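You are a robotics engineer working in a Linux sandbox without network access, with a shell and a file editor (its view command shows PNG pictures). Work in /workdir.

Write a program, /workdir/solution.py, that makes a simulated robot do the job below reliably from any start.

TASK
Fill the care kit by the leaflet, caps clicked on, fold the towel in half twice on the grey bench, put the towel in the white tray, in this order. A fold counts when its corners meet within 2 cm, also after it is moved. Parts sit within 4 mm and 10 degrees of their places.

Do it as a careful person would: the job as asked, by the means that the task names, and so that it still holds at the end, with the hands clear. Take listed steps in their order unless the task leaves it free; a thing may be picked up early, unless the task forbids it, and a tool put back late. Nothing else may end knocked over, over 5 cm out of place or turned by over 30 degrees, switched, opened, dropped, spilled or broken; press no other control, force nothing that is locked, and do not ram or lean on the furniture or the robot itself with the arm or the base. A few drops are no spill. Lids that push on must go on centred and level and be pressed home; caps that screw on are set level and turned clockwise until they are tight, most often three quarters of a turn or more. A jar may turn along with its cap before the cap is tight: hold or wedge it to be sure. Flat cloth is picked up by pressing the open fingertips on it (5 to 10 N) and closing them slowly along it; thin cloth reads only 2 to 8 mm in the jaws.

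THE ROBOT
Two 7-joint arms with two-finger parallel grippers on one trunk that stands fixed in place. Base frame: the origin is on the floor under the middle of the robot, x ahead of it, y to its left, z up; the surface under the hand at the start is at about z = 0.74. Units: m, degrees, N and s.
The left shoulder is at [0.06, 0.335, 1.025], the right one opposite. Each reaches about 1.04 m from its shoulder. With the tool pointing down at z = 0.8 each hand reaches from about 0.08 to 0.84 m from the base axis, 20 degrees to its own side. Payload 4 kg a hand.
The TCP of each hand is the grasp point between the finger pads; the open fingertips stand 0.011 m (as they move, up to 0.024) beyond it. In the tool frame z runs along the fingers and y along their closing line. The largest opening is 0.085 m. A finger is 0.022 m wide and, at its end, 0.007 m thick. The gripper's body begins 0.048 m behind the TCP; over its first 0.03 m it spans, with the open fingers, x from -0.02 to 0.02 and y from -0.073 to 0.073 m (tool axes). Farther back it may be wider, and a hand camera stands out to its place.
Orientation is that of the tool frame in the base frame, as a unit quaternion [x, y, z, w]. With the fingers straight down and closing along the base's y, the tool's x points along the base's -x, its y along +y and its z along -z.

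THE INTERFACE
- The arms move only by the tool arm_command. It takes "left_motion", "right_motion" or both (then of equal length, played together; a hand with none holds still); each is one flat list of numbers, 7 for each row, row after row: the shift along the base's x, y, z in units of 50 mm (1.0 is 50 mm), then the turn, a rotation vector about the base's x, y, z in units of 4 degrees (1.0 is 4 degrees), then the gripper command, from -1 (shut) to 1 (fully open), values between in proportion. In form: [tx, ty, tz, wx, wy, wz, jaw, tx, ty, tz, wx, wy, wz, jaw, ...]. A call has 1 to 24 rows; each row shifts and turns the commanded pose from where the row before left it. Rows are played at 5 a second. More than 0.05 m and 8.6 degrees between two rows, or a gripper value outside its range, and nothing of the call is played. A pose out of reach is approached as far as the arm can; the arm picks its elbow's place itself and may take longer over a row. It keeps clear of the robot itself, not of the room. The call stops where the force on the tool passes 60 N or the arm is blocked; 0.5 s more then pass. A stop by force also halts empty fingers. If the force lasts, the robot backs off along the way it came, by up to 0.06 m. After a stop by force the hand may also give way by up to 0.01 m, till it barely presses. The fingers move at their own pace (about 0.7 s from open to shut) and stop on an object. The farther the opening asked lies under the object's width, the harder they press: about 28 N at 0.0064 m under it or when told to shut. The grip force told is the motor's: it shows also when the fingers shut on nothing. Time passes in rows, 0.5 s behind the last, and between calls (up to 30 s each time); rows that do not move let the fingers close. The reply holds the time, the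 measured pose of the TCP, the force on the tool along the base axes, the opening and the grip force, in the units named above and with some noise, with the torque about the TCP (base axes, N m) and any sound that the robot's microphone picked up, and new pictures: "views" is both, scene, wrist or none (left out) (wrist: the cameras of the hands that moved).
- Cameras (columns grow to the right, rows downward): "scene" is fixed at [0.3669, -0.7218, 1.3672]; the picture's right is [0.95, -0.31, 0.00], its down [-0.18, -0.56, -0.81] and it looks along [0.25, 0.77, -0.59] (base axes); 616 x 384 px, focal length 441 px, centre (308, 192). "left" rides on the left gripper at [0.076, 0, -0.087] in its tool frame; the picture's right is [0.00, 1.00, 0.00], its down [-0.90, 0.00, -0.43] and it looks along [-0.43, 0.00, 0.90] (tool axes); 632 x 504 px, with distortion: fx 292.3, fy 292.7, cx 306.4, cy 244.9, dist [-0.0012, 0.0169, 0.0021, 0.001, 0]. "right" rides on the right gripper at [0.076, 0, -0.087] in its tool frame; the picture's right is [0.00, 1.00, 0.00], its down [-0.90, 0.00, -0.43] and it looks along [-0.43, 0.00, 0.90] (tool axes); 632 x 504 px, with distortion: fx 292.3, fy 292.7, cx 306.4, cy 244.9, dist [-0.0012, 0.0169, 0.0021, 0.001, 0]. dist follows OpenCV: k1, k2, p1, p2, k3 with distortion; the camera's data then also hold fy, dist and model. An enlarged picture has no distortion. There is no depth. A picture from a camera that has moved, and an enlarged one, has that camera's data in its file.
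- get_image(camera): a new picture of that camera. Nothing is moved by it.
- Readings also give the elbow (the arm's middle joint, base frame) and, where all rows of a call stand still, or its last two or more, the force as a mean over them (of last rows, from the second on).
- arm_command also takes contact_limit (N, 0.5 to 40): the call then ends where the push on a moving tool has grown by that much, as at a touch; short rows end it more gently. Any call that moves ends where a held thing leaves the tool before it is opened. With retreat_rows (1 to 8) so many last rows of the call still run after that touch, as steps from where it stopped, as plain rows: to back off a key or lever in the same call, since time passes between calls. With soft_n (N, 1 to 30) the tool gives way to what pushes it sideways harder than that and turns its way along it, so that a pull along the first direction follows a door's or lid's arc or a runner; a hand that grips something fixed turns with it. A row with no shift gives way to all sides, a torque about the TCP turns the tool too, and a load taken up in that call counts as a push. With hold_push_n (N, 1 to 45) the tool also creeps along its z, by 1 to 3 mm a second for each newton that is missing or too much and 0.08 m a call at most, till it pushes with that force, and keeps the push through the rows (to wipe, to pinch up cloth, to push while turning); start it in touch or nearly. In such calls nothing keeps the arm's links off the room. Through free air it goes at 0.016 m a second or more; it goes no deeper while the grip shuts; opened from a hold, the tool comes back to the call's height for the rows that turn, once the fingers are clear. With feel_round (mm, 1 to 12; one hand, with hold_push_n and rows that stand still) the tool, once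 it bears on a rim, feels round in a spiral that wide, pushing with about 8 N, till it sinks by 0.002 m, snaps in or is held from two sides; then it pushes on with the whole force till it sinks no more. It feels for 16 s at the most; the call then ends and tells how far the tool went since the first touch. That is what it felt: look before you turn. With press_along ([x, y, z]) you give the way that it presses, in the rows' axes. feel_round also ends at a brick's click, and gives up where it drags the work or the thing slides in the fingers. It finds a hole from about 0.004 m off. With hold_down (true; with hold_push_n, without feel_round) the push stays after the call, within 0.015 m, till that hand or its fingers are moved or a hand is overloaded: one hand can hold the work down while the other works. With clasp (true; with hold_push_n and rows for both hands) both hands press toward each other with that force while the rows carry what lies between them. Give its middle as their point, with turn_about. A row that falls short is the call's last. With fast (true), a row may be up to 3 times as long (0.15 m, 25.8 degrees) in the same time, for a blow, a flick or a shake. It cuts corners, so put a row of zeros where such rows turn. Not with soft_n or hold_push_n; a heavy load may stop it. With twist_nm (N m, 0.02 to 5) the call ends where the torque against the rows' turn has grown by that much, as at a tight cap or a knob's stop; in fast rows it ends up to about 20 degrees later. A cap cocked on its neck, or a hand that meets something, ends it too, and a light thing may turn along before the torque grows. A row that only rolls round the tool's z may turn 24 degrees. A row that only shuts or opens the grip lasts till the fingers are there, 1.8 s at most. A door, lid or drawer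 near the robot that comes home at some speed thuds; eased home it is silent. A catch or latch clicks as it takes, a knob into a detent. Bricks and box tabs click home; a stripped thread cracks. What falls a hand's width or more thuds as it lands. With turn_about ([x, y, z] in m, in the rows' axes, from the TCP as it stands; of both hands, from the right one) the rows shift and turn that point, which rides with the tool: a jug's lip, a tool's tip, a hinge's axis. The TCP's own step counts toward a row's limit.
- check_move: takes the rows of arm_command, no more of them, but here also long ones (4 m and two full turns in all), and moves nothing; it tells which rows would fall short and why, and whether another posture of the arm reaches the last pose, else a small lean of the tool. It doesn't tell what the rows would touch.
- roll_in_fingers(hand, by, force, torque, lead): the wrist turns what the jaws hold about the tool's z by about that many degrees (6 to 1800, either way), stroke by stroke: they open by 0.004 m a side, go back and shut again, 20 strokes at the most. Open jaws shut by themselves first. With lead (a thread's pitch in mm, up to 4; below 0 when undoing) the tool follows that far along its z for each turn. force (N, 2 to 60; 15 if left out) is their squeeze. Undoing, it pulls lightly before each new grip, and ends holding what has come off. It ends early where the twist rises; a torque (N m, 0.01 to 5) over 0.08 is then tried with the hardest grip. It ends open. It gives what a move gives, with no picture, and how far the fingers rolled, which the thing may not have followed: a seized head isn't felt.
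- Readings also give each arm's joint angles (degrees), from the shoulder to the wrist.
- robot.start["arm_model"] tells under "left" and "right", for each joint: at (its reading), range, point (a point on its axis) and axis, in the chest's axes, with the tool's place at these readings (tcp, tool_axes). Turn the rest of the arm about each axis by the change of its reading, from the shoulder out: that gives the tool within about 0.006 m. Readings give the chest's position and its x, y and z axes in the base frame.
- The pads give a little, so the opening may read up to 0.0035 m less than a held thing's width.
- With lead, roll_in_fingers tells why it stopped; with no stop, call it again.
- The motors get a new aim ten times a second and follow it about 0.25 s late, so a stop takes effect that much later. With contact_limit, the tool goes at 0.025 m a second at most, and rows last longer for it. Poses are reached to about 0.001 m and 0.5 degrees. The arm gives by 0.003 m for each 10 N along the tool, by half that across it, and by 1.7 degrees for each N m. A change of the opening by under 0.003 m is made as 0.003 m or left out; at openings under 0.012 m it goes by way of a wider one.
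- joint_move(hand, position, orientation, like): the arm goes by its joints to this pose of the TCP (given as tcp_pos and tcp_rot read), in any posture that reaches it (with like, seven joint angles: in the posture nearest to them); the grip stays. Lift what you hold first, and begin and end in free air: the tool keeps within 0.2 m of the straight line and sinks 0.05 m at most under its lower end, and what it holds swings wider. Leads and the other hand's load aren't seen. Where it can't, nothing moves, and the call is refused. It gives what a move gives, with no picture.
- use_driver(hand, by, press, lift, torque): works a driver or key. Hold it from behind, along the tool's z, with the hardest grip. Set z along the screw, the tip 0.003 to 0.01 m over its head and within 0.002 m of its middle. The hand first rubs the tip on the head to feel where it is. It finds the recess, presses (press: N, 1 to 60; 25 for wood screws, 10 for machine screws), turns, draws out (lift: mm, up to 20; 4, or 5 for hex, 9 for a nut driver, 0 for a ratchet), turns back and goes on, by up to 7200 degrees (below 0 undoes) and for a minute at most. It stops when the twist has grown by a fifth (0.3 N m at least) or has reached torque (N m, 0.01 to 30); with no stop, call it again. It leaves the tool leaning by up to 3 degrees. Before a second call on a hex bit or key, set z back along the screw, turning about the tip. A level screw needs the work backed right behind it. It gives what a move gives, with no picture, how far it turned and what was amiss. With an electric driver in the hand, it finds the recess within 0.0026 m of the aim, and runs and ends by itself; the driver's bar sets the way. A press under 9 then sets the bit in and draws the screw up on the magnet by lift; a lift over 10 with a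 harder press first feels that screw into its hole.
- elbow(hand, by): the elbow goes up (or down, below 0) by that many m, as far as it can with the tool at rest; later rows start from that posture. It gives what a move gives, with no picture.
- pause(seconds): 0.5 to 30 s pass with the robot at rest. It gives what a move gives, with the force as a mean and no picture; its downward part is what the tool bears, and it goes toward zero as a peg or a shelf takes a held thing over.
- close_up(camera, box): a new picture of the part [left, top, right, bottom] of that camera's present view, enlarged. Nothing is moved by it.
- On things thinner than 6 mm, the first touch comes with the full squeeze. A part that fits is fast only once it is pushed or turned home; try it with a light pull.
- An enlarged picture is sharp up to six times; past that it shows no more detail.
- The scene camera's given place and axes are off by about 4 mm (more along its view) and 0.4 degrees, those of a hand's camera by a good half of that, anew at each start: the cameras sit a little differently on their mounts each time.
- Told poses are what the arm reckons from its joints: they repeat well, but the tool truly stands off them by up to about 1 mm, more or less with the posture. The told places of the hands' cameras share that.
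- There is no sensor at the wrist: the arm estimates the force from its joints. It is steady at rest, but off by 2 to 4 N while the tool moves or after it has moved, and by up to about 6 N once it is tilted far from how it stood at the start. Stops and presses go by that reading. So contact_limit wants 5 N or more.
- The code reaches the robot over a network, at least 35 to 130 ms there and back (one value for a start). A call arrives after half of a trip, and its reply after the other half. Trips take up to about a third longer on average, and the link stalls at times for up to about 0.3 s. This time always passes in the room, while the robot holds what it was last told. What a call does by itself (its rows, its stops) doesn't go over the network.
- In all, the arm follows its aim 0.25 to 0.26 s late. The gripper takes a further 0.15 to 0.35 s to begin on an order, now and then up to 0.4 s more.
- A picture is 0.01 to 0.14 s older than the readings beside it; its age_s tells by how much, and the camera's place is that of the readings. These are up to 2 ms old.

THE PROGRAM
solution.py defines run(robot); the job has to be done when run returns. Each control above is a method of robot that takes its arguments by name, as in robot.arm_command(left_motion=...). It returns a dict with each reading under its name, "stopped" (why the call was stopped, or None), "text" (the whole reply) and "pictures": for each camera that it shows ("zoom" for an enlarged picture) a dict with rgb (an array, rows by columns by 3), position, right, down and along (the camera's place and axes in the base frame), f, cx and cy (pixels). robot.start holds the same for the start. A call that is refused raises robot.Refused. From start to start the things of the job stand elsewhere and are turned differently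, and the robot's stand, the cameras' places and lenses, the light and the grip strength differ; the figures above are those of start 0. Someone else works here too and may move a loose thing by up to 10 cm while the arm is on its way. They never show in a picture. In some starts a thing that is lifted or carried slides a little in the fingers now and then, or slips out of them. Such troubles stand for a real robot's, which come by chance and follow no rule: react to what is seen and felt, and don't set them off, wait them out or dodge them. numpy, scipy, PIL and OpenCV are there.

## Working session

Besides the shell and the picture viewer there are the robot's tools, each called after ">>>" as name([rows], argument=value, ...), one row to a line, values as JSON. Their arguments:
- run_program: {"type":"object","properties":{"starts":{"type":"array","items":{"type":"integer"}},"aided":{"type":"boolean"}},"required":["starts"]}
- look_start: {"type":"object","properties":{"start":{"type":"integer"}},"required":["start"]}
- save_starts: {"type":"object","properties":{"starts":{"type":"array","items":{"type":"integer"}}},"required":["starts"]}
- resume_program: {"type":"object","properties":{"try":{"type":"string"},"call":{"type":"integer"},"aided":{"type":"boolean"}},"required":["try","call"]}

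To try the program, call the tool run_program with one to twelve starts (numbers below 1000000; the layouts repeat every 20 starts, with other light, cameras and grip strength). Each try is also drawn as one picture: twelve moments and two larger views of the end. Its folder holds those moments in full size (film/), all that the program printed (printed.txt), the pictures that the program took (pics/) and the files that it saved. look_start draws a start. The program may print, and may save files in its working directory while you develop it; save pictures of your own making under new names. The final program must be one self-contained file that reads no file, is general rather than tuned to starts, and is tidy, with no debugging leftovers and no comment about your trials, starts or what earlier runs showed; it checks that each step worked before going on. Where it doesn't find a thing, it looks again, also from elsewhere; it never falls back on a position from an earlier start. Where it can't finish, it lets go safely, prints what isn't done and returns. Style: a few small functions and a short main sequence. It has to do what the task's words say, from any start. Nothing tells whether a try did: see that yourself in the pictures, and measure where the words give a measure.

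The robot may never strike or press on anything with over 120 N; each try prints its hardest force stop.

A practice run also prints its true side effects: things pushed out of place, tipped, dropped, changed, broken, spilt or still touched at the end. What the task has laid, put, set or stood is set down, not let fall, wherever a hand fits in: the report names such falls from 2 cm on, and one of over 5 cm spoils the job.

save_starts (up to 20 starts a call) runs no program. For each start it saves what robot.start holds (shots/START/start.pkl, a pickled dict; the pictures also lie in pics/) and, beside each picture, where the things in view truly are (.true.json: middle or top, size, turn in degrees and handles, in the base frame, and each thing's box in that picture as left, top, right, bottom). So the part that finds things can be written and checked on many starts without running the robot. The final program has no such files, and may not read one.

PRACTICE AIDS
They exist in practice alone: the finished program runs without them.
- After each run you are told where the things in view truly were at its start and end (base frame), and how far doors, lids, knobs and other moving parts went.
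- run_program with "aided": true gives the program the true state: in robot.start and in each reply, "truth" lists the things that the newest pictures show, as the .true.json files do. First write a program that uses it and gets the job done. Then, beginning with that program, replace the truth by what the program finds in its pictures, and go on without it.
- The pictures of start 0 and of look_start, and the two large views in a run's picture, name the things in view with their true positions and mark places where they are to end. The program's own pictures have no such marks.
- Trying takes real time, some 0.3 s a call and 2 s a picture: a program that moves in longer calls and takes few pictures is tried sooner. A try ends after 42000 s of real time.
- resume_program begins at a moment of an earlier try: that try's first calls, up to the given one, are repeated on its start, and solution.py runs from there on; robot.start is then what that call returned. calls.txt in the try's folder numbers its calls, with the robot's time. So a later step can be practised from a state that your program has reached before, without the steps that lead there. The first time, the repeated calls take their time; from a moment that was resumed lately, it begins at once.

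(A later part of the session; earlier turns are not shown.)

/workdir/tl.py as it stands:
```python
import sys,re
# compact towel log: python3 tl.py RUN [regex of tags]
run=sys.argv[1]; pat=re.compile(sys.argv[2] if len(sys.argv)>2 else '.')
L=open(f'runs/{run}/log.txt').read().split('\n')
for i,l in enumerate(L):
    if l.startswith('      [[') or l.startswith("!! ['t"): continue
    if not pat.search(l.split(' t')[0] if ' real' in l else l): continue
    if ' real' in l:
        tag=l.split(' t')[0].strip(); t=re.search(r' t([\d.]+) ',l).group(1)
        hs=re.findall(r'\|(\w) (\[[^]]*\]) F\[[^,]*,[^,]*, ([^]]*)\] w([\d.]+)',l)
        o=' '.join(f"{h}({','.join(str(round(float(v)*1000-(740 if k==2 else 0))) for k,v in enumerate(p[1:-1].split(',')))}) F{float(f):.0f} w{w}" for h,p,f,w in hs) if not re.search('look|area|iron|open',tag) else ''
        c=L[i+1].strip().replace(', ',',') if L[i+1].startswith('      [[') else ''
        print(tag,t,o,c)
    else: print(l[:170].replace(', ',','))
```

```bash
cd /workdir; cat src/b_kit.py
```

```text
# ---------------------------------------------------------------- the kit

BENCH_Z = 0.74
FLOOR_Z = BENCH_Z + 0.004
RIM_Z = BENCH_Z + 0.022
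TRAY_HALF = np.array([0.100, 0.155])
FOAM_EDGE = 0.0422
INSIDE = TRAY_HALF - 0.0025
HOLE_Z = FLOOR_Z + 0.002
CLEAR_Z = FLOOR_Z + 0.108
HOVER_Z = CLEAR_Z + 0.025
JAW_PLAY = 0.014
HUES = {"red": 2, "orange": 28, "yellow": 50, "green": 124, "blue": -141, "purple": -87}


class Part:
    """A round part. Its shape is a list of rings (height, radius, colour up to the next ring), in mm.
    It goes into the foam hole at hole, in the tray's frame, or onto the part named by onto."""

    def __init__(self, name, shape, grip, hole=None, onto=None, seat=0.0):
        self.name, self.onto = name, onto
        self.rings = np.array([ring[:2] for ring in shape]) / 1000
        self.colours = [ring[2] for ring in shape]
        self.mark = next(colour for colour in self.colours if colour in HUES)
        self.height = self.rings[-1, 0]
        self.grip, self.seat = grip / 1000, seat / 1000
        self.width = 2 * self.radius(self.grip)
        self.hole = None if hole is None else np.array(hole) / 1000

    def radius(self, above):
        """The largest radius from a height upward."""
        z, r = self.rings.T
        return max(np.interp(above, z, r), r[z >= above].max(initial=0.0)) if above < self.height else 0.0


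def cap_shape(radius, height, colour):
    return [(0, radius, colour), (height - 1.3, radius, colour), (height, radius - 1.3, colour)]


PARTS = [
    Part("mist bottle", [(0, 15, "white"), (20, 15, "blue"), (46, 15, "white"), (50, 15, "white"), (55, 9.3, "white"),
                         (63, 9, "white"), (64, 6, "white"), (74, 5.6, "white")], 27, hole=(-64, 124.2)),
    Part("blower", [(0, 17.5, "black"), (20, 17.5, "black"), (30, 20.7, "black"), (40, 21, "black"), (50, 18.5, "black"),
                    (58, 12.5, "black"), (63, 6, "red"), (92, 2, "red")], 30, hole=(0, 123.7)),
    Part("dropper", [(0, 11.5, "white"), (20, 11.5, "green"), (38, 11.5, "white"), (40, 11.5, "white"), (44, 6.5, "white"),
                     (50, 6.3, "white"), (53, 3.2, "white"), (60, 1.7, "white")], 22, hole=(64, 123.8)),
    Part("swab tube", [(0, 13, "yellow"), (24, 13, "yellow"), (52, 13, "white"), (62, 13, "white")], 32, hole=(64, 70.3)),
    Part("brush", [(0, 10, "purple"), (34, 10, "purple"), (36, 7.7, "white"), (42.5, 7.5, "white"), (43, 5.7, "black"),
                   (51, 6.4, "black"), (58, 4.2, "black")], 21, hole=(0, 68.3)),
    Part("grease pot", [(0, 16, "white"), (16, 16, "orange"), (25, 16, "white"), (27, 16, "white"), (28, 13.5, "white"),
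                        (34, 13.3, "white")], 19, hole=(-64, 70.4)),
    Part("purple cap", cap_shape(10, 26, "purple"), 8, onto="brush", seat=36),
    Part("orange lid", cap_shape(16.5, 11, "orange"), 2.5, onto="grease pot", seat=28),
    Part("green cap", cap_shape(9, 20, "green"), 5, onto="dropper", seat=44),
    Part("blue cap", cap_shape(12, 24, "blue"), 7, onto="mist bottle", seat=54),
]
PART = {part.name: part for part in PARTS}


def from_tray(tray, xy):
    """Base-frame places of points in the frame of a tray at (x, y, yaw); the foam is toward its +y."""
    xy = np.asarray(xy, float)
    return tray[:2] + xy[..., :1] * heading(tray[2]) + xy[..., 1:2] * heading(tray[2] + 90)


def to_tray(tray, xy):
    return (np.asarray(xy)[..., :2] - tray[:2]) @ np.array([heading(tray[2]), heading(tray[2] + 90)]).T


def foam_template(yaw, cell):
    """The foam with its holes and a margin round it, as a plan."""
    middle = (FOAM_EDGE + INSIDE[1]) / 2
    xy = to_tray(np.array([0.0, 0.0, yaw]), Plan((0, 0), 0.13, cell, 0.0).points)
    beyond = (np.abs(xy) - [INSIDE[0], INSIDE[1] - middle]).max(axis=-1)
    image = np.where(beyond < 0, 1.0, -1.0) * (beyond < 0.018)
    for part in PARTS:
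        if part.hole is not None:
            image[np.linalg.norm(xy - part.hole + [0.0, middle], axis=-1) < part.rings[0, 1]] = 0.0
    return image.astype(np.float32), middle


def find_tray(picture):
    """The tray's (x, y, yaw) from its foam and rim, or None."""
    plan = Plan((0.55, -0.2), 0.7, 0.004, RIM_Z)
    rgb = balanced(picture, blur=1.5)
    foam = (np.abs(np.log(rgb[..., 2] / rgb[..., 0]) - 0.17) < 0.13) & (np.abs(rgb[..., 1] - 0.48) < 0.27)
    foam = plan.draw(picture, foam.astype(np.float32) - 0.4) * in_view(picture, project(picture, plan.points))
    guesses = []
    for yaw in range(0, 180, 4):
        template, middle = foam_template(yaw, plan.cell)
        fit = cv2.matchTemplate(foam, template / np.abs(template).sum(), cv2.TM_CCORR)
        index = np.array(np.unravel_index(fit.argmax(), fit.shape)) + len(template) // 2
        guesses += [(fit.max(), (*plan.place(index) - middle * heading(y + 90), y)) for y in (yaw, yaw + 180)]
    fits = [fit_tray([picture], np.array(tray), np.zeros(6), 0.012) for _, tray in sorted(guesses)[-4:]]
    tray, _, share = max(fits, key=lambda fit: fit[2])
    return tray if share > 0.6 else None


def remounted(picture, mount):
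    """The picture with its camera shifted and turned in its own axes."""
    axes = np.array([picture["right"], picture["down"], picture["along"]])
    right, down, along = Rotation.from_rotvec(mount[3:]).as_matrix().T @ axes
    return dict(picture, position=picture["position"] + mount[:3] @ axes, right=right, down=down, along=along)


def in_view(picture, pixels):
    """Which pixels lie in the picture and clear of the fingers."""
    rows, columns = picture["rgb"].shape[:2]
    fingers = (pixels[..., 1] > picture["cy"] + 25) & ("dist" in picture)
    return (pixels > 2).all(axis=-1) & (pixels < [columns - 2, rows - 2]).all(axis=-1) & ~fingers


def tray_edges(picture, tray, reach):
    """Where the steps from dark to light at the rim and the foam are seen: model points, pixels and
    normals in m a pixel. Also how many of the model's points were in view."""
    xs, ys = np.linspace(-0.085, 0.085, 30), np.linspace(-0.14, 0.14, 50)
    foam_z = FLOOR_Z if to_tray(tray, picture["position"])[1] < FOAM_EDGE else RIM_Z
    model = np.array([(side * INSIDE[0], y, RIM_Z, side, 0) for side in (-1, 1) for y in ys]
                     + [(x, side * INSIDE[1], RIM_Z, 0, side) for side in (-1, 1) for x in xs]
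                     + [(x, FOAM_EDGE, foam_z, 0, -1) for x in xs])
    points = at_height(from_tray(tray, model), model[:, 2])
    outward = at_height(from_tray(tray * [0, 0, 1], model[:, 3:]), 0.0)
    offsets = np.linspace(-reach, reach, 41)
    lines = project(picture, points[:, None] + offsets[:, None] * outward[:, None])
    rise = np.gradient(sample(cv2.GaussianBlur(picture["rgb"].mean(axis=2), (0, 0), 0.7), lines), offsets, axis=1)
    peak = rise.argmax(axis=1)
    weight = np.maximum(rise - 0.5 * rise.max(axis=1, keepdims=True), 0) * (np.abs(offsets - offsets[peak, None]) < 0.0015)
    found = points + outward * (weight @ offsets / (weight.sum(axis=1) + 1e-9))[:, None]
    pixels = project(picture, found)
    tangent = project(picture, found + 0.001 * np.cross(outward, UP)) - pixels
    scale = np.linalg.norm(found - picture["position"], axis=1) / picture["f"] / (np.linalg.norm(tangent, axis=1) + 1e-9)
    visible = in_view(picture, lines).all(axis=1)
    seen = visible & (peak > 1) & (peak < 39) & (rise.max(axis=1) > 12 * np.percentile(picture["rgb"][::8, ::8], 80))
    return model[seen, :3], pixels[seen], (tangent[:, ::-1] * [-1, 1] * scale[:, None])[seen], visible.sum()


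def fit_tray(pictures, tray, mount, reach):
    """The tray's pose, the camera's mounting error (refined only from several pictures),
    and the share of the edges in view that agree with them."""
    steps = np.diag([0.001, 0.001, 0.4, 0.001, 0.001, 0.001, 0.003, 0.003, 0.003])[:9 if len(pictures) > 1 else 3]
    state = np.r_[tray, mount]
    for width in (reach, max(reach / 2, 0.003), 0.003, 0.002):
        edges = [tray_edges(remounted(picture, state[3:]), state[:3], width) for picture in pictures]

        def gaps(trial):
            return 1000 * np.concatenate([
                ((project(remounted(picture, trial[3:]), at_height(from_tray(trial, model), model[:, 2])) - pixels) * normals).sum(axis=1)
                for picture, (model, pixels, normals, _) in zip(pictures, edges)])

        def misfit(change):
            trial, soft = state + change @ steps, 200 * width
            return np.r_[soft * np.arctan(gaps(trial) / soft), 0.2 * change[:3], 500 * trial[3:6], 400 * trial[6:]]

        state = state + least_squares(misfit, np.zeros(len(steps)), max_nfev=15).x @ steps
    return state[:3], state[3:], np.sum(np.abs(gaps(state)) < 1.5) / (sum(edge[3] for edge in edges) + 15)


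def colour_maps(picture):
    """For each colour's name, how much each pixel looks like it, from 0 to 1."""
    rgb = np.log(balanced(picture, blur=0.6))
    warm, lime = rgb[..., 0] - rgb[..., 1:].mean(axis=-1), 0.866 * (rgb[..., 1] - rgb[..., 2])
    hue = np.degrees(np.arctan2(lime, warm))
    vivid = np.clip((np.hypot(warm, lime) - 0.15) / 0.1, 0, 1)
    dark = np.clip((-0.75 - rgb.max(axis=-1)) / 0.3, 0, 1)
    maps = {name: vivid * np.exp(-(wrap(hue - own) / 18) ** 4) for name, own in HUES.items()}
    return dict(maps, black=dark, white=(1 - vivid) * (1 - dark))


def likeness(part, picture, feet):
    """For each foot place, how well the part's colours fit there (up to 1), and whether it is in view."""
    if "maps" not in picture:
        picture["maps"] = colour_maps(picture)
    maps = picture["maps"]
    sight = picture["position"] - feet - part.height / 2 * UP
    sight /= np.linalg.norm(sight, axis=1, keepdims=True)
    facing = np.arctan2(sight[:, 1], sight[:, 0])[:, None]

    def seen(colour, z, r, angles):
        turn = facing + np.radians(angles)
        points = feet[:, None] + np.stack([r * np.cos(turn), r * np.sin(turn), np.full(turn.shape, z)], axis=-1)
        return sample(maps[colour], project(picture, points)).mean(axis=1)

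    sums = {colour: np.zeros((2, len(feet))) for colour in part.colours}
    rings = np.vstack([part.rings, [part.height, 0.0]])
    for colour, low, high in zip(part.colours, rings, rings[1:]):
        area = np.maximum((high - low)[0] * np.linalg.norm(sight[:, :2], axis=1) - (high - low)[1] * sight[:, 2], 0.0)
        for share in (0.25, 0.75):
            sums[colour] += [area * seen(colour, *(low + share * (high - low)), [-50, -20, 20, 50]), area]
    score = np.prod([(0.1 + 0.9 * total / (area + 1e-5)) ** (0.5 if colour == "white" else 1)
                     for colour, (total, area) in sums.items()], axis=0)
    z = part.rings[part.colours.index(part.mark), 0]
    around = seen(part.mark, z, part.radius(z) + 0.005, [-90, -45, 0, 45, 90]) * 0.7
    around += seen(part.mark, part.height, part.radius(z) + 0.005, [-135, 135, 180]) * 0.3
    return score * (1 - around), in_view(picture, project(picture, feet + part.height / 2 * UP))


def edge_field(image, soft):
    """Edges as vectors of doubled direction, so that their polarity does not count."""
    image = cv2.GaussianBlur(image.astype(np.float32), (0, 0), 1.5)
    gy, gx = np.gradient(image, axis=(0, 1))
    field = np.stack([(gx * gx - gy * gy).sum(axis=-1), (2 * gx * gy).sum(axis=-1)], axis=-1)
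    size = np.sqrt(np.linalg.norm(field, axis=-1, keepdims=True))
    return field / (size * (size + soft) + 1e-9)


def fit_part(part, picture, foot, axes=((1, 0, 0), (0, 1, 0)), reach=0.006):
    """The foot's place, shifted along two axes till the part's outline lies on the picture's edges,
    and how strong those edges are (up to 1)."""
    turn = np.radians(np.arange(0, 360, 7.5))
    hidden = RIM_Z - HOLE_Z if foot[2] == HOLE_Z else 0.0
    rings = np.array([at_height(r * np.stack([np.cos(turn), np.sin(turn)], axis=1), max(z, hidden)) for z, r in part.rings])
    middle = part.height * 0.6 * UP
    pixel = np.linalg.norm(foot + middle - picture["position"]) / picture["f"] / 3
    for margin in (int(reach / pixel), 5):
        circles = project(picture, foot + rings)
        corner = np.floor(circles.min(axis=(0, 1))) - 4
        size = np.minimum(3 * (np.ceil(circles.max(axis=(0, 1))) + 4 - corner), 900).astype(int)
        drawing = np.zeros((size[1], size[0], 8), np.float32)
        for k, colour in enumerate(part.colours):
            hull = cv2.convexHull(np.round(((circles[k:k + 2].reshape(-1, 2) - corner) * 3 - 0.5) * 16).astype(np.int32))
            drawing[cv2.fillConvexPoly(np.zeros(size[::-1], np.uint8), hull, 1, shift=4) > 0] = np.eye(8)[part.colours.index(colour)]
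        template = edge_field(drawing, 1.0)
        grid = (np.moveaxis(np.indices(size + 2 * margin), 0, -1).transpose(1, 0, 2) - margin + 0.5) / 3 + corner
        fit = cv2.matchTemplate(edge_field(sample(np.sqrt(picture["rgb"].astype(np.float32)), grid), 0.25), template, cv2.TM_CCORR)
        peak = np.array(np.unravel_index(fit.argmax(), fit.shape))
        near = np.linalg.norm(np.moveaxis(np.indices(fit.shape), 0, -1) - peak, axis=-1) < 4
        shift = (np.array(ndimage.center_of_mass(near * np.maximum(fit - 0.85 * fit.max(), 1e-9)))[::-1] - margin) / 3
        slopes = (project(picture, foot + middle + 0.001 * np.array(axes)) - project(picture, foot + middle)) / 0.001
        foot = foot + np.linalg.solve(slopes.T, shift) @ np.array(axes)
    return foot, fit.max() / np.linalg.norm(template, axis=-1).sum()


def find_part(part, pictures, tray, others):
    """Where the part stands in or round the tray, clear of the other parts' feet, or None."""
    feet = Plan(tray[:2], 0.29, 0.003, BENCH_Z).points.reshape(-1, 3)
    within = to_tray(tray, feet)
    feet[:, 2] = np.select([(np.abs(within) > TRAY_HALF).any(axis=1), within[:, 1] < FOAM_EDGE], [BENCH_Z, FLOOR_Z], RIM_Z)
    if part.hole is not None:
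        feet[np.linalg.norm(within - part.hole, axis=1) < 0.004, 2] = HOLE_Z
    for foot in others:
        feet = feet[np.linalg.norm(feet[:, :2] - foot[:2], axis=1) > part.width / 2 + 0.008]
    scores, seen = np.transpose([np.hstack([likeness(part, picture, some) for some in np.array_split(feet, 3)])
                                 for picture in pictures], (1, 0, 2))
    score = (scores * seen).sum(axis=0) / np.maximum(seen.sum(axis=0), (len(pictures) + 1) / 2)
    found = []
    for _ in range(3):
        k = score.argmax()
        fits = [fit_part(part, picture, feet[k]) for picture, visible in zip(pictures, seen[:, k]) if visible]
        if fits:
            foot, edges = max(fits, key=lambda fit: fit[1])
            found.append((score[k] * edges ** 2, foot))
        score[np.linalg.norm(feet - feet[k], axis=1) < 0.015] = 0.0
    worth, foot = max(found, key=lambda f: f[0], default=(0.0, None))
    print("  found", part.name, [round(float(f[0]), 3) for f in found])
    return foot if worth > 0.03 else None


def see_part(part, picture, foot, **options):
    """The foot's exact place if the part stands about there, else None."""
    foot, edges = fit_part(part, picture, foot, **options)
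    like, visible = likeness(part, picture, foot[None])
    print("  see", part.name, round(float(edges), 2), round(float(like[0]), 2))
    return foot if edges > 0.25 and like[0] > 0.15 else None


def grip_pose(part, foot, yaw, tilt):
    """The pose that grips a standing part, with the hand tilted toward its camera by tilt degrees."""
    p = pose(foot, yaw, tilt * heading(yaw), part.width + JAW_PLAY)
    low_corner = 0.011 * abs(np.sin(np.radians(tilt)))
    return changed(p, (part.grip + low_corner) * UP - finger_length(part.width) * rotation(p).apply(UP))


def hand_gaps(xy, grip, opening, posts):
    """For each box of a hand turned as in grip: how far above the fingertips it begins, and its level
    distance to each post (x, y, top, radius) when the fingertips stand at xy."""
    half, axes = opening / 2, np.array([-heading(grip[3]), heading(grip[3] + 90)])
    slope = np.sin(np.radians(-grip[4:6] @ axes[0]))
    d = (posts[:, :2] - xy[..., None, :2]) @ axes.T
    for rise, out, *size in ((0.0, 0.0, 0.011, half + 0.008), (0.022, 0.0, 0.014, half + 0.018), (0.036, 0.0, 0.02, half + 0.031),
                             (0.06, 0.0, 0.02, 0.068), (0.078, 0.0, 0.05, 0.068), (0.078, 0.06, 0.05, 0.068)):
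        beyond = np.abs(d - [out + (rise + 0.01) * slope, 0.0]) - size
        yield rise - out * slope - (size[0] - 0.011) * abs(slope), np.linalg.norm(np.maximum(beyond, 0.0), axis=-1) - posts[:, 3]


def low_route(part, hand, grip, source, target, posts):
    """Places for a held part's foot that lead from over source, where the hand's pose is grip,
    to over target as low as the posts allow."""
    plan = Plan((source + target) / 2, np.linalg.norm(source - target) / 2 + 0.03, 0.005, source[2])
    reach = np.linalg.norm(plan.points[..., None, :2] - posts[:, :2], axis=-1) - posts[:, 3] - part.radius(0.0)
    needed = np.max([np.where(gap < 0.009, posts[:, 2] - rise - part.grip, RIM_Z).max(axis=-1, initial=RIM_Z)
                     for rise, gap in [(-part.grip, reach), *hand_gaps(plan.points, grip, part.width, posts)]], axis=0) + 0.006
    length = stretch(hand, grip, at_height(plan.points, needed) - source)
    awkward = (length < ARM_FOLDED) | (length > ARM_REACH)
    corners = plan.points[::2, ::2].reshape(-1, 3)[:, :2]
    heights, costs = [], 0.0
    for end in (source, target):
        cells = tuple(np.moveaxis(np.round(plan.index(np.linspace(end[:2], corners, 50))).astype(int), -1, 0))
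        heights.append(needed[cells].max(axis=0))
        costs += (np.linalg.norm(corners - end[:2], axis=1) + 0.02) * (heights[-1] - FLOOR_Z) + awkward[cells].sum(axis=0)
    k = np.argmin(costs)
    return [at_height(xy, z[k]) for xy, z in zip((source, corners[k], corners[k], target), np.repeat(heights, 2, axis=0))]


class Kit:
    """Fills the kit with the right hand."""

    def __init__(self, arms):
        self.arms, self.hand = arms, "right"
        self.mount = np.zeros(6)
        self.tray = None
        self.loose = {}
        self.placed = {}
        self.grip, self.offset = None, np.zeros(3)

    def go(self, *poses, **options):
        return self.arms.go(self.hand, *[within_reach(self.hand, p) for p in poses], **options)

    def look(self, *poses, **options):
        """Move, and return the hand's picture from there."""
        self.go(*poses, rest=1, views="wrist", **options)
        return remounted(self.arms.reply["pictures"][self.hand], self.mount)

    def rise(self, z):
        here = self.arms.pose[self.hand]
        if here[2] < z - 0.01:
            self.go(changed(here, z=min(here[2] + 0.04, z)), changed(here, z=z), step=0.03)

    def views_round(self, tray, distance):
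        """Pictures of a place from three sides, then of both ends of the tray from low down."""
        hand, opening = self.hand, self.arms.pose[self.hand][6]
        yaws = easy_yaw(hand, tray) + np.array([-95, 0, 95])
        if self.arms.pose[hand][3] > yaws[1]:
            yaws = yaws[::-1]
        poses = [view_pose(hand, at_height(from_tray(tray, [0.0, y]), RIM_Z), distance, yaw, lean, 16, opening)
                 for yaw, y, lean in zip(yaws, (0.0, -0.04, 0.0), (-10, -4, -10))]
        poses += [pose(at_height(from_tray(tray, [0.0, y]), HOVER_Z + distance - 0.3), yaw, opening=opening)
                  for yaw, y in ((yaws[2], -0.1), (yaws[2], 0.1), (yaws[1], 0.1))]
        self.rise(CLEAR_Z + 0.1)
        for p in poses:
            self.look(p, step=0.05)
            yield self.arms.reply["pictures"][hand]

    def survey_tray(self):
        """Find the tray, and measure it and the camera's mounting in pictures from all round it."""
        pictures = list(self.arms.reply.get("pictures", {}).values())[::-1]
        searches = [np.array([x, y, 0.0]) for x, y in ((0.5, -0.3), (0.45, 0.0), (0.45, -0.55))]
        for _ in range(6):
            found = next((tray for tray in map(find_tray, pictures) if tray is not None), None)
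            guess = self.tray if found is None else found
            if guess is None and not searches:
                break
            pictures = list(self.views_round(searches.pop(0), 0.42) if guess is None else self.views_round(guess, 0.32))
            self.tray = None
            if guess is not None:
                tray, mount, share = fit_tray(pictures, guess, self.mount, 0.012)
                print("survey", tray.round(4).tolist(), (mount * 1000).round(1), round(share, 2))
                if share > 0.7:
                    self.tray, self.mount = tray, mount
                    return [remounted(picture, mount) for picture in pictures[:3]]
        raise Failed("the tray was not found")

    def survey(self):
        """Find the tray and every part that is not yet in its place."""
        pictures = self.survey_tray()
        self.loose = {}
        for part in sorted(PARTS, key=lambda p: (p.name != "orange lid", p.onto is not None)):
            if part.name not in self.placed:
                foot = find_part(part, pictures, self.tray, self.feet().values())
                if foot is not None:
                    self.loose[part.name] = foot

    def feet(self):
        return dict(self.loose, **{name: at_height(from_tray(self.tray, p), p[2]) for name, p in self.placed.items()})

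    def place_of(self, part):
        if part.onto:
            return self.feet()[part.onto] + part.seat * UP
        return at_height(from_tray(self.tray, part.hole), HOLE_Z)

    def follow_tray(self, picture):
        """Measure the tray anew. False if it is no longer where it was."""
        tray, _, share = fit_tray([picture], self.tray, np.zeros(6), 0.005)
        print("  tray", ((tray - self.tray) * [1000, 1000, 1]).round(1), round(share, 2))
        if share > 0.5:
            self.tray = tray
        return share > 0.5

    def posts(self, *without):
        """The parts as upright posts: x, y, top and radius."""
        return np.array([(*foot[:2], foot[2] + z, PART[name].radius(z - 0.005))
                         for name, foot in self.feet().items() if name not in without
                         for z in np.arange(PART[name].height, 0.0, -0.005)]).reshape(-1, 4)

    def choose_grip(self, part, source, target):
        """The yaw and tilt that reach both places and keep the hand clearest of the walls and the other parts."""
        wall = [(x, y) for x in np.linspace(-1, 1, 41) for y in (-1, 1, FOAM_EDGE / INSIDE[1])]
        wall += [(x, y) for x in (-1, 1) for y in np.linspace(-1, 1, 61)]
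        posts = np.vstack([self.posts(part.name, part.onto), [(*xy, RIM_Z - 0.003, 0.0) for xy in from_tray(self.tray, wall * INSIDE)]])
        way = np.linspace(0.0, target - source, 6)
        way = np.vstack([way, way + 0.08 * UP])
        choices = []
        for yaw in easy_yaw(self.hand, source) + np.arange(-120, 121, 4.0):
            for tilt in sorted(range(-21, 22, 3), key=abs):
                grip = grip_pose(part, source, yaw, tilt)
                length = stretch(self.hand, grip, way)
                strain = max(ARM_FOLDED + 0.006 - length.min(), length.max() + 0.004 - ARM_REACH, 0.0)
                if strain == 0.0:
                    break
            gap = min(gap[posts[:, 2] > foot[2] + part.grip + rise - 0.003].min(initial=0.012)
                      for foot in (source, target) for rise, gap in hand_gaps(foot, grip, grip[6], posts))
            choices.append((gap - 10 * strain - 3e-4 * abs(tilt) - 1e-5 * abs(yaw - self.arms.pose[self.hand][3]), yaw, tilt))
        print("  grip", np.round(max(choices), 4).tolist())
        return max(choices)[1:]

    def holds(self, part):
        return abs(self.arms.width(self.hand) - part.width) < 0.004

    def holding(self, foot):
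        """The pose that has the held part's foot at a place."""
        return np.r_[foot - rotation(self.grip).apply(self.offset), self.grip[3:]]

    def pick(self, part):
        """Look at the part from above and again between the fingers, then grip it. Returns its place."""
        foot = self.loose[part.name]
        turn = self.choose_grip(part, foot, self.place_of(part))
        self.rise(HOVER_Z)
        foot = see_part(part, self.look(changed(grip_pose(part, foot, *turn), z=HOVER_Z), step=0.05), foot)
        if foot is None:
            return None
        grip = grip_pose(part, foot, *turn)
        self.go(changed(grip, 0.05 * UP), step=0.03)
        picture = self.look(grip, step=0.01, contact_limit=10)
        foot = None if self.arms.reply["stopped"] else see_part(part, picture, foot, reach=0.004)
        if foot is None:
            return None
        self.grip = changed(grip, opening=part.width - 0.007)
        self.go(self.grip)
        self.offset = rotation(grip).inv().apply(foot - self.arms.position(self.hand)) * [1, 0, 1]
        return foot if self.holds(part) else None

    def carry(self, part, source, target):
        """Take the held part from over one place to over another. Returns the picture from there."""
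        route = low_route(part, self.hand, self.holding(source), source, target, self.posts(part.name))
        print("  route", [round(float(p[2] - FLOOR_Z), 3) for p in route[1:3]])
        return self.look(*map(self.holding, route), step=0.02)

    def aim(self, part, picture):
        """Where the held part's foot has to go, by the picture from just over its place; None if
        the part is askew in the fingers or the place is not there."""
        turn = rotation(self.arms.pose[self.hand])
        held = self.arms.position(self.hand) + turn.apply(self.offset)
        seen = see_part(part, picture, held, axes=(turn.apply([0, 1, 0]), UP), reach=0.01)
        if seen is None or not self.follow_tray(picture):
            return None
        target = self.place_of(part)
        if part.onto:
            base = see_part(PART[part.onto], picture, self.feet()[part.onto], reach=0.003)
            target = target if base is None else base + part.seat * UP
        print("  aim", (turn.inv().apply([seen - held, target - self.place_of(part)]) * 1000).round(1).tolist())
        self.note(part, target - seen)
        return target - (seen - held) * [1, 1, seen[2] < held[2] - 0.003]

    def note(self, part, shift):
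        pass

    def lower(self, goal, force, step=0.004):
        """Go down to a touch. Returns how far above the goal that was."""
        self.go(changed(goal, -0.006 * UP), step=step, contact_limit=force)
        return self.arms.position(self.hand)[2] - goal[2]

    def snapped(self):
        return "snap" in self.arms.reply["text"]

    def put(self, part, target):
        """Lower the held part into its hole or onto its neck. Returns whether it went home."""
        goal = self.holding(target)
        self.go(changed(goal, z=self.arms.pose[self.hand][2]))
        above = self.lower(goal, 7)
        print("  above", round(above, 4))
        if above > 0.006:
            self.go(self.arms.pose[self.hand], rest=2, hold_push_n=8, feel_round=4, press_along=[0.0, 0.0, -1.0])
            self.arms.sync(self.hand)
            print("  felt")
        if part.onto and not self.snapped():
            self.lower(changed(self.arms.pose[self.hand], z=goal[2] - 0.008), 15, 0.002)
        return self.snapped() or not part.onto

    def release(self, part):
        """Let go and go up. Returns the picture from there."""
        self.go(changed(self.arms.pose[self.hand], opening=part.width + JAW_PLAY))
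        here = self.arms.pose[self.hand]
        return self.look(changed(here, 0.04 * UP), changed(here, z=HOVER_Z), step=0.03)

    def press(self, part):
        """Press a cap home with the shut fingertips. Returns whether it clicked."""
        top = within_reach(self.hand, pose(self.place_of(part) + (part.height + finger_length(0.0)) * UP, self.grip[3], opening=0.0))
        top[:2] -= finger_length(0.0) * rotation(top).apply(UP)[:2]
        self.go(changed(top, z=HOVER_Z), rest=1)
        self.go(changed(top, 0.015 * UP), step=0.02)
        for force in (30, 40):
            self.lower(changed(top, -0.025 * UP), force, 0.003)
            if self.snapped():
                break
        clicked = self.snapped()
        self.rise(HOVER_Z)
        return clicked

    def fit(self, part):
        """One try at bringing a part to its place, checked by eye."""
        source = self.pick(part)
        if source is None:
            self.release(part)
            return False
        picture = self.carry(part, source, self.place_of(part))
        target = self.aim(part, picture) if self.holds(part) else None
        if target is None:
            if self.holds(part):
                self.carry(part, self.place_of(part), source)
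                self.lower(self.holding(source), 7)
            self.release(part)
            return False
        del self.loose[part.name]
        home = self.put(part, target)
        picture = self.release(part)
        self.follow_tray(picture)
        foot = see_part(part, picture, self.place_of(part))
        if foot is None or np.linalg.norm(foot - self.place_of(part)) > 0.004 or not (home or self.press(part)):
            return False
        self.placed[part.name] = np.r_[to_tray(self.tray, foot), foot[2]]
        return True

    def fill(self):
        self.survey()
        for part in PARTS:
            for _ in range(4):
                print(part.name)
                if part.name in self.loose and self.fit(part):
                    break
                self.survey()
            else:
                raise Failed(f"the {part.name} is not in its place")
```

```bash
cd /workdir; cat exp_fold2.py exp_lay.py fake.py exp_kit2.py; ls runs; cat shots/0/pics/*scene*.true.json | python3 -c "import json,sys; d=json.load(sys.stdin); [print(json.dumps(x)[:700]) for x in (d if isinstance(d,list) else d['things']) if 'towel' in json.dumps(x)]"
```

```text
import sys; sys.path.insert(0,'/workdir')
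import sol, dev, os
from sol import *
dev.install(sol)
def pop():
    if 'runs/' not in os.getcwd(): return sys.argv[2]
    q=open('/workdir/queue.txt').read().split(); open('/workdir/queue.txt','w').write('\n'.join(q[1:])); return q[0]
def C(tw): return np.array(dev.truth(tw.arms.reply,'towel')['own_corners'])[:,:2]
def tp(h,xy,up,yaw,lean=(0,0),op=0.):
    p=within_reach(h,touch_pose(xy,up,yaw,np.array(lean,float),op)); return touch_pose(xy,up,yaw,p[4:6],op)
def jaws(tw,specs,a,b,n=7):
    arms=tw.arms; paths={}
    for h,(inw,sh) in specs.items():
        p=arms.pose[h]; op=a+(b-a)*np.clip(np.arange(-1,n+2)/n,0,1); side=rotation(p).apply([1,0,0])
        paths[h]=[changed(p,at_height(np.array(inw)*sh*(a-last)/2,finger_length(last)-finger_length(a))+0.0006*(k%2)*side,opening=now) for k,(last,now) in enumerate(zip(op,op[1:]))]
    arms.play(paths)
def grab(tw,S,Y,L,inw,bite,F,sh,th):
    arms=tw.arms
    P={h:tp(h,S[h],th-0.001-0.0003*F,Y[h],L[h],bite) for h in S}
    arms.move({h:within_reach(h,changed(p,0.16*UP-0.03*at_height(unit(L[h]),0.)*(np.linalg.norm(L[h])>5))) for h,p in P.items()},{h:changed(p,0.05*UP) for h,p in P.items()},step=0.05,rest=2)
    free={h:arms.force(h)[2] for h in P}
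    arms.move({h:changed(p,0.015*UP) for h,p in P.items()},P,step=0.02,rest=2); tw.note('down')
    arms.move({h:changed(p,np.clip((arms.force(h)[2]-free[h]-F)*0.0003,-0.003,0.006)*UP) for h,p in P.items()})
    jaws(tw,{h:(inw,sh) for h in S},bite,0.); tw.note('shut')
def fold(tw,tips,on,edge,bottom,Y,lean,depth,bite,up,wide,land):
    arms=tw.arms; ax=unit(tips['left']-tips['right']); ax=across(on)*np.sign(across(on)@ax); d={h:unit(on+SIDE[h]*ax) for h in HANDS}
    L={h:-lean*d[h] for h in HANDS}; S={h:tips[h]-depth*d[h] for h in HANDS}
    grab(tw,S,Y,L,on,bite,7,0,0.)
    span=np.linalg.norm(S['left']-S['right'])
    def at(c,z,s): return {h:tp(h,c+SIDE[h]*ax*s/2,z,Y[h],L[h]) for h in HANDS}
    tw.glide({h:changed(p,0.05*UP) for h,p in arms.pose.items()},at(edge+on*0.03,0.32,span-0.006),speed=0.04); tw.note('lifted')
    arms.move(at(edge+on*0.03,0.32,span+0.08),step=0.005,contact_limit=5)
    ends=[p[:3]+finger_length(0.0)*rotation(p).apply(UP) for p in arms.pose.values()]; span=np.linalg.norm(ends[0]-ends[1])-0.004; dev.log('span',round(span,3))
    tw.glide(at(edge+on*0.03,0.30,span),at(edge-on*0.15,0.15,span),speed=0.02); tw.note('half')
    for back,z in((0.05,0.05),(0.0,up)):
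        c=C(tw); E={h:bottom(c,h)-land*d[h]-back*on for h in HANDS}; m=(E['left']+E['right'])/2; v=E['left']-E['right']; v*=min(1,span/np.linalg.norm(v))
        tw.glide({h:tp(h,m+SIDE[h]*v/2,z,Y[h],L[h]) for h in HANDS},speed=0.015); tw.note('back')
    for h in HANDS: arms.picture(h)
    jaws(tw,{h:(on,0) for h in HANDS},0.,wide,5)
    arms.move({h:changed(arms.pose[h],0.04*UP) for h in HANDS},step=0.02); tw.note('off')
    for h in HANDS: arms.picture(h)
    arms.move({h:within_reach(h,changed(arms.pose[h],0.12*UP+0.04*at_height(d[h],0.))) for h in HANDS},step=0.04)
def run(robot):
  try:
    arms=Arms(robot); dev.watch(robot,arms); tw=Towel(arms,[0.39,0.11]); v=pop(); dev.log(v); tw.note('start')
    depth,bite,up,wide,land=[float(a)/1000 for a in v.split(',')]; X=np.array([1.,0]); Y=np.array([0,1.]); c=C(tw)
    far=np.argsort(c[:,0])[2:]; near=np.argsort(c[:,0])[:2]; far=far[np.argsort(-c[far,1])]; near=near[np.argsort(-c[near,1])]
    top=dict(zip(HANDS,far)); bot=dict(zip(HANDS,near)); y=c[:,1].mean()
    fold(tw,{h:c[top[h]] for h in HANDS},X,np.array([0.53,y]),lambda c,h:c[bot[h]],{'left':225,'right':135},0,depth,bite,up,wide,land)
    pts,area=tw.look([0.46,y]); tw.note('fold1'); c=C(tw)
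    M=pts[np.argmax(pts@[-1,-1])]; P=(c[top['right']]+c[bot['right']])/2; dev.log('M',M.round(3))
    def bottom(c,h):
        Q=(c[top['left']]+c[bot['left']])/2
        return Q if h=='right' else tw.seen_corner('left',Q-[0.145,0],unit([1,1]))
    fold(tw,{'left':M,'right':P},-Y,np.array([0.47,y-0.13]),bottom,{'left':45,'right':135},14,depth+0.004,bite+0.008,up+0.006,wide,land+0.004)
    pts,area=tw.look([0.46,y-0.05]); tw.note('fold2')
  except robot.Refused as e: dev.log('REFUSED',e)
import sys; sys.path.insert(0,'/workdir')
from exp_fold2 import *
def run(robot):
  try:
    arms=Arms(robot); dev.watch(robot,arms); tw=Towel(arms,[0.39,0.11]); v=pop(); dev.log(v); X=np.array([1.,0]); Y=np.array([0,1.]); on=X
    for h in HANDS: arms.pose[h][6]=0.
    YY={'left':225,'right':135}; d={h:unit(X+SIDE[h]*Y) for h in HANDS}; bot={'left':1,'right':2}
    c0=(arms.pose['left'][:2]+arms.pose['right'][:2])/2; c0[0]=0.56; span=0.261
    def at(c,z,s): return {h:tp(h,c+SIDE[h]*Y*s/2,z,YY[h]) for h in HANDS}
    tw.glide(at(c0,0.32,span),speed=0.02)
    arms.move(at(c0,0.32,span+0.08),step=0.005,contact_limit=5)
    span=np.linalg.norm(arms.pose['left'][:2]-arms.pose['right'][:2])-0.004; dev.log('span',round(span,3))
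    arms.move(at(c0,0.28,span),step=0.02,rest=4); tw.note('hung')
    if v=='fast':
        G=[at(c0-a*on,z,span) for a,z in((0.09,0.255),(0.16,0.19),(0.18,0.145),(0.18,0.135))]
        arms.play({h:[g[h] for g in G] for h in HANDS},fast=True)
    else:
        tw.glide(at(c0-0.12*on,0.24,span),at(c0-0.18*on,0.135,span),speed=0.02)
    tw.note('half')
    for angles in((75,60,45),(30,15),(3,)):
        c=C(tw); G=[]
        for a in angles:
            E={h:c[bot[h]]-0.018*on-0.003*SIDE[h]*Y-0.128*(1-np.cos(np.radians(a)))*on for h in HANDS}; m=(E['left']+E['right'])/2; w=E['left']-E['right']; w*=min(1,span/np.linalg.norm(w))
            G.append({h:tp(h,m+SIDE[h]*w/2,0.003+0.125*np.sin(np.radians(a)),YY[h]) for h in HANDS})
        tw.glide(*G,speed=0.02); tw.note('back')
    jaws(tw,{h:(on,0) for h in HANDS},0.,0.05,3)
    arms.move({h:changed(arms.pose[h],0.04*UP) for h in HANDS},step=0.02,views='wrist'); tw.note('off')
    tw.look([0.46,0.17])
  except robot.Refused as e: dev.log('REFUSED',e)
"""Kinematic stand-in for smoke tests: python3 fake.py START"""
import sys,os,pickle,json,runpy,numpy as np,copy
from scipy.spatial.transform import Rotation as R
class Fake:
    class Refused(Exception): pass
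    def __init__(s,n):
        s.start=pickle.load(open(f'/workdir/shots/{n}/start.pkl','rb'))
        s.start['truth']=[t for c in('scene','left','right') for t in json.load(open(f'/workdir/shots/{n}/pics/000_{c}.true.json'))['things']]
        s.r={k:v for k,v in s.start.items() if k!='arm_model'}; s.r['stopped']=None; s.n=0
    def arm_command(s,**k):
        r=dict(s.r); s.n+=1
        for h in('left','right'):
            if h+'_motion' not in k: continue
            rows=np.array(k[h+'_motion']).reshape(-1,7); assert 1<=len(rows)<=24
            lim=3 if k.get('fast') else 1
            p=np.array(r[h+'_tcp_pos']); q=R.from_quat(r[h+'_tcp_rot'])
            for w in rows:
                assert np.linalg.norm(w[:3])<=lim*1.0001 and np.linalg.norm(w[3:6])*4<=lim*8.6 and abs(w[6])<=1,w
                p=p+w[:3]*.05; q=R.from_rotvec(w[3:6]*4,degrees=True)*q
            r[h+'_tcp_pos']=p.round(4).tolist(); r[h+'_tcp_rot']=q.as_quat().tolist(); r[h+'_gripper_width']=max((w[6]+1)/2*.085,.003)
        r['t']+=len(rows)*.2+.5; s.r=r; return r
    def pause(s,seconds): return s.r
    def elbow(s,**k): return s.r
    def get_image(s,camera): return {'pictures':{camera:s.start['pictures'][camera]},'truth':s.start['truth'],'text':''}
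    def close_up(s,camera,box): return {'pictures':{'zoom':s.start['pictures'][camera]},'truth':s.start['truth'],'text':''}
if __name__=='__main__':
    n=int(sys.argv[1]); os.makedirs(f'/tmp/fake_start{n}',exist_ok=True); os.chdir(f'/tmp/fake_start{n}')
    f=Fake(n); runpy.run_path('/workdir/solution.py')['run'](f); print('calls',f.n,'t',f.r['t'])
import sys; sys.path.insert(0,'/workdir')
import sol, dev, json, re, kd
from sol import *
dev.install(sol)
def run(robot):
    arms=Arms(robot); kit=Kit(arms)
    dev.watch(robot,arms)
    try: kit.fill(); dev.log('KIT DONE',arms.reply['t'])
    except Failed as e: print('failed',e); dev.log('FAILED',e)
002_start15
003_start15
004_start15
005_start15
006_start15
006_start4
006_start9
007_start15
008_start4
009_start1
009_start15
009_start18
009_start2
009_start4
009_start8
010_start1
010_start15
010_start18
010_start2
010_start4
010_start8
011_start4
011_start9
012_start0
012_start13
012_start7
012_start8
013_start0
013_start13
013_start7
013_start8
014_start21
014_start22
014_start23
014_start25
014_start26
014_start27
014_start30
014_start31
015_start24
015_start28
015_start29
015_start30
015_start32
015_start33
015_start36
015_start37
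016_start28
016_start30
017_start28
017_start30
017_start47
017_start52
018_start1
018_start15
018_start18
018_start2
018_start4
018_start8
019_start1
019_start15
019_start18
019_start2
019_start4
019_start8
020_start8
021_start8
022_start8
023_start8
024_start8
025_start8
026_start8
027_start8
028_start8
029_start1
030_start1
031_start1
{"name": "towel", "centre": [0.605, 0.154, 0.766], "corners": [[0.508, 0.09, 0.741], [0.703, 0.076, 0.751], [0.689, 0.229, 0.753], [0.571, 0.236, 0.742]], "top_z": 0.833, "own_corners": [[0.695, 0.095, 0.742], [0.683, 0.203, 0.741], [0.529, 0.182, 0.741], [0.552, 0.093, 0.741]], "lies_open": 0.29, "box": [241, 149, 310, 202]}
```

```bash
cd /workdir; python3 tl.py 019_start8 | cut -c1-260; sed -n 20,42p runs/019_start8/calls.txt | cut -c1-120; python3 -c "import mujoco" 2>&1
```

```text
look area 0.0222 6.9  [[505,-5,4],[477,84,1],[321,21,2],[375,-54,1]] 0.29 0.84
[([0.329,-0.07],99,0.28),([0.532,0.011],79,0.67),([0.478,0.062],120,0.02),([0.472,0.105],71,0.28),([0.336,0.088],102,0.21),([0.287,-0.006],108,0.36
down 12.4 l(513,6,24) F7 w36.5 r(332,-49,25) F14 w36.7 [[499,0,6],[477,84,1],[319,17,1],[377,-51,1]] 0.29 0.832
shut 15.3 l(509,21,26) F9 w8.9 r(328,-31,26) F13 w3.2 [[492,14,6],[477,84,1],[315,20,1],[381,-39,3]] 0.25 0.83
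lifted 19.7 l(219,209,334) F1 w3.5 r(219,25,335) F1 w2.4 [[219,202,318],[206,178,77],[192,-10,167],[240,22,246]] 0.17 1.067
span 0.252
laid 28.7 l(525,242,30) F1 w3.5 r(525,-10,30) F2 w2.4 [[525,237,13],[281,184,6],[393,-86,1],[434,52,1]] 0.72 0.763
open 30.3  [[523,234,13],[281,184,6],[393,-88,1],[433,49,2]] 0.74 0.762
look area 0.0630 35.0  [[538,235,10],[281,184,6],[393,-88,1],[433,49,2]] 0.75 0.761
[([0.392,-0.088],93,0.95),([0.535,-0.039],110,0.33),([0.541,0.259],61,0.08),([0.281,0.184],90,0.96)]
down 43.7 l(302,173,22) F10 w46.4 r(399,-66,24) F11 w35.9 [[538,234,10],[285,187,7],[393,-88,2],[433,49,2]] 0.75 0.761
shut 47.0 l(317,180,25) F14 w2.4 r(416,-59,25) F11 w2.7 [[539,233,8],[311,196,4],[423,-75,3],[434,48,4]] 0.69 0.762
lifted 50.5 l(565,243,334) F-1 w2.4 r(564,-8,335) F0 w2.4 [[551,254,46],[565,261,313],[564,-26,313],[553,-8,45]] 0.12 1.067
span 0.263
laid 58.3 l(262,247,30) F2 w2.4 r(260,-16,30) F1 w2.4 [[520,246,1],[259,266,11],[259,-34,8],[525,-14,1]] 0.91 0.764
open 60.7  [[520,246,1],[238,264,2],[243,-34,3],[525,-14,1]] 0.93 0.76
look area 0.0801 66.6  [[520,246,1],[238,264,2],[243,-34,3],[525,-14,1]] 0.93 0.76
[([0.244,-0.036],80,0.66),([0.523,-0.014],86,0.94),([0.525,0.254],90,0.96),([0.238,0.269],79,0.71)]
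down 73.6 l(508,237,23) F12 w37.3 r(509,2,24) F8 w36.5 [[524,270,1],[238,264,2],[243,-34,3],[527,-14,0]] 0.94 0.756
shut 76.4 l(493,238,25) F10 w1.9 r(492,2,25) F10 w2.7 [[505,251,18],[248,269,2],[243,-31,3],[492,-13,1]] 0.9 0.761
lifted 79.5 l(553,231,333) F-1 w1.9 r(553,1,334) F-1 w2.7 [[564,259,320],[547,250,33],[559,-47,50],[554,-14,310]] 0.14 1.064
span 0.252
half 85.1 l(374,243,160) F1 w1.9 r(375,-10,160) F-1 w2.7 [[383,273,147],[552,250,12],[538,-47,14],[376,-26,136]] 0.62 0.891
   corner left [([0.555,0.25],87,0.92)]
   corner right [([0.545,-0.049],91,0.94)]
back 88.3 l(496,227,83) F-1 w1.9 r(486,-26,84) F1 w2.7 [[506,257,71],[550,250,12],[543,-47,14],[486,-41,59]] 0.53 0.814
   corner left [([0.551,0.25],89,0.9)]
   corner right [([0.544,-0.05],92,0.9)]
back 90.7 l(532,227,33) F1 w1.9 r(526,-26,33) F1 w2.7 [[535,259,21],[547,250,14],[550,-48,14],[526,-42,9]] 0.51 0.764
laid 90.7 l(532,227,33) F1 w1.9 r(526,-26,33) F1 w2.7 [[535,259,21],[547,250,14],[550,-48,14],[526,-42,9]] 0.51 0.764
open 92.4  [[553,256,10],[553,250,9],[554,-47,11],[537,-41,3]] 0.52 0.757
fold1 area 0.0433 98.3  [[553,256,10],[553,250,9],[550,-47,13],[537,-41,3]] 0.52 0.757
[([0.411,-0.055],75,0.39),([0.55,-0.049],91,0.94),([0.553,0.256],76,0.58),([0.408,0.244],87,0.95)]
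down 104.5 l(540,-35,26) F10 w35.9 r(422,-40,26) F11 w36.7 [[553,256,10],[553,250,9],[559,-48,4],[549,-42,3]] 0.53 0.755
shut 107.3 l(539,-20,28) F8 w8.9 r(422,-23,26) F10 w5.7 [[555,249,9],[555,242,9],[554,-20,1],[546,-22,12]] 0.46 0.761
lifted 110.2 l(507,-42,335) F-2 w7.6 r(395,-46,335) F1 w5.7 [[548,-30,40],[476,-12,17],[409,-89,225],[515,-46,320]] 0.12 1.066
span 0.107
half 115.4 l(513,135,162) F-3 w7.6 r(390,134,162) F2 w5.1 [[553,-40,5],[431,-40,1],[427,83,44],[519,132,146]] 0.4 0.89
   corner left [([0.551,-0.037],79,0.69)]
   corner right []
back 118.5 l(528,26,85) F-0 w7.3 r(406,40,86) F1 w5.1 [[553,-45,5],[431,-40,1],[431,79,6],[533,22,69]] 0.35 0.815
   corner left [([0.552,-0.044],79,0.69)]
   corner right [([0.348,-0.061],89,0.93),([0.397,-0.067],163,0.0)]
back 121.1 l(511,-27,39) F-0 w7.6 r(388,-38,39) F1 w5.1 [[553,-46,5],[426,-54,1],[429,62,12],[517,-30,23]] 0.31 0.769
laid 121.1 l(511,-27,39) F-0 w7.6 r(388,-38,39) F1 w5.1 [[553,-46,5],[426,-54,1],[429,62,12],[517,-30,23]] 0.31 0.769
open 122.7  [[553,-46,5],[426,-56,1],[430,62,13],[517,-46,25]] 0.31 0.771
fold2 area 0.0265 127.0  [[553,-46,5],[426,-56,1],[430,62,13],[515,-60,1]] 0.32 0.771
[([0.349,-0.053],103,0.62),([0.549,-0.039],98,0.07),([0.536,0.086],96,0.89),([0.365,0.083],99,0.63)]
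down 137.9 l(420,449,309) F2 w84.8 r(449,67,26) F10 w38.9 [[550,-43,5],[425,-55,1],[426,67,7],[513,-58,1]] 0.33 0.771
shut 140.5 l(421,449,309) F2 w84.8 r(451,51,28) F10 w2.7 [[550,-56,4],[420,-65,1],[425,45,3],[505,-61,1]] 0.29 0.788
carried 143.6 l(421,449,309) F2 w84.8 r(452,-20,185) F1 w2.7 [[557,-19,18],[419,-66,1],[428,-19,153],[499,-38,47]] 0.11 0.919
laid 147.5 l(421,449,309) F2 w84.8 r(449,80,37) F2 w2.7 [[552,-40,4],[388,-59,1],[424,74,11],[499,-26,3]] 0.29 0.786
open 149.2  [[553,-42,4],[386,-62,1],[423,63,15],[500,-28,2]] 0.28 0.786
end area 0.0237 155.8  [[553,-43,4],[386,-62,1],[425,68,13],[500,-28,2]] 0.29 0.785
[([0.382,-0.063],86,0.75),([0.55,-0.044],75,0.53),([0.525,0.104],94,0.91),([0.378,0.102],88,0.49)]
20 58.3 s arm_command
21 60.7 s arm_command
22 62.3 s arm_command
23 66.6 s arm_command
24 71.7 s arm_command
25 73.6 s arm_command
26 76.4 s arm_command
27 79.5 s arm_command
28 81.1 s arm_command
29 85.1 s arm_command
30 85.3 s get_image
31 85.5 s get_image
32 88.3 s arm_command
33 88.5 s get_image
34 88.6 s get_image
35 90.7 s arm_command
36 92.4 s arm_command
37 94.0 s arm_command
38 98.3 s arm_command
39 102.6 s arm_command
40 104.5 s arm_command
41 107.3 s arm_command
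42 110.2 s arm_command
```

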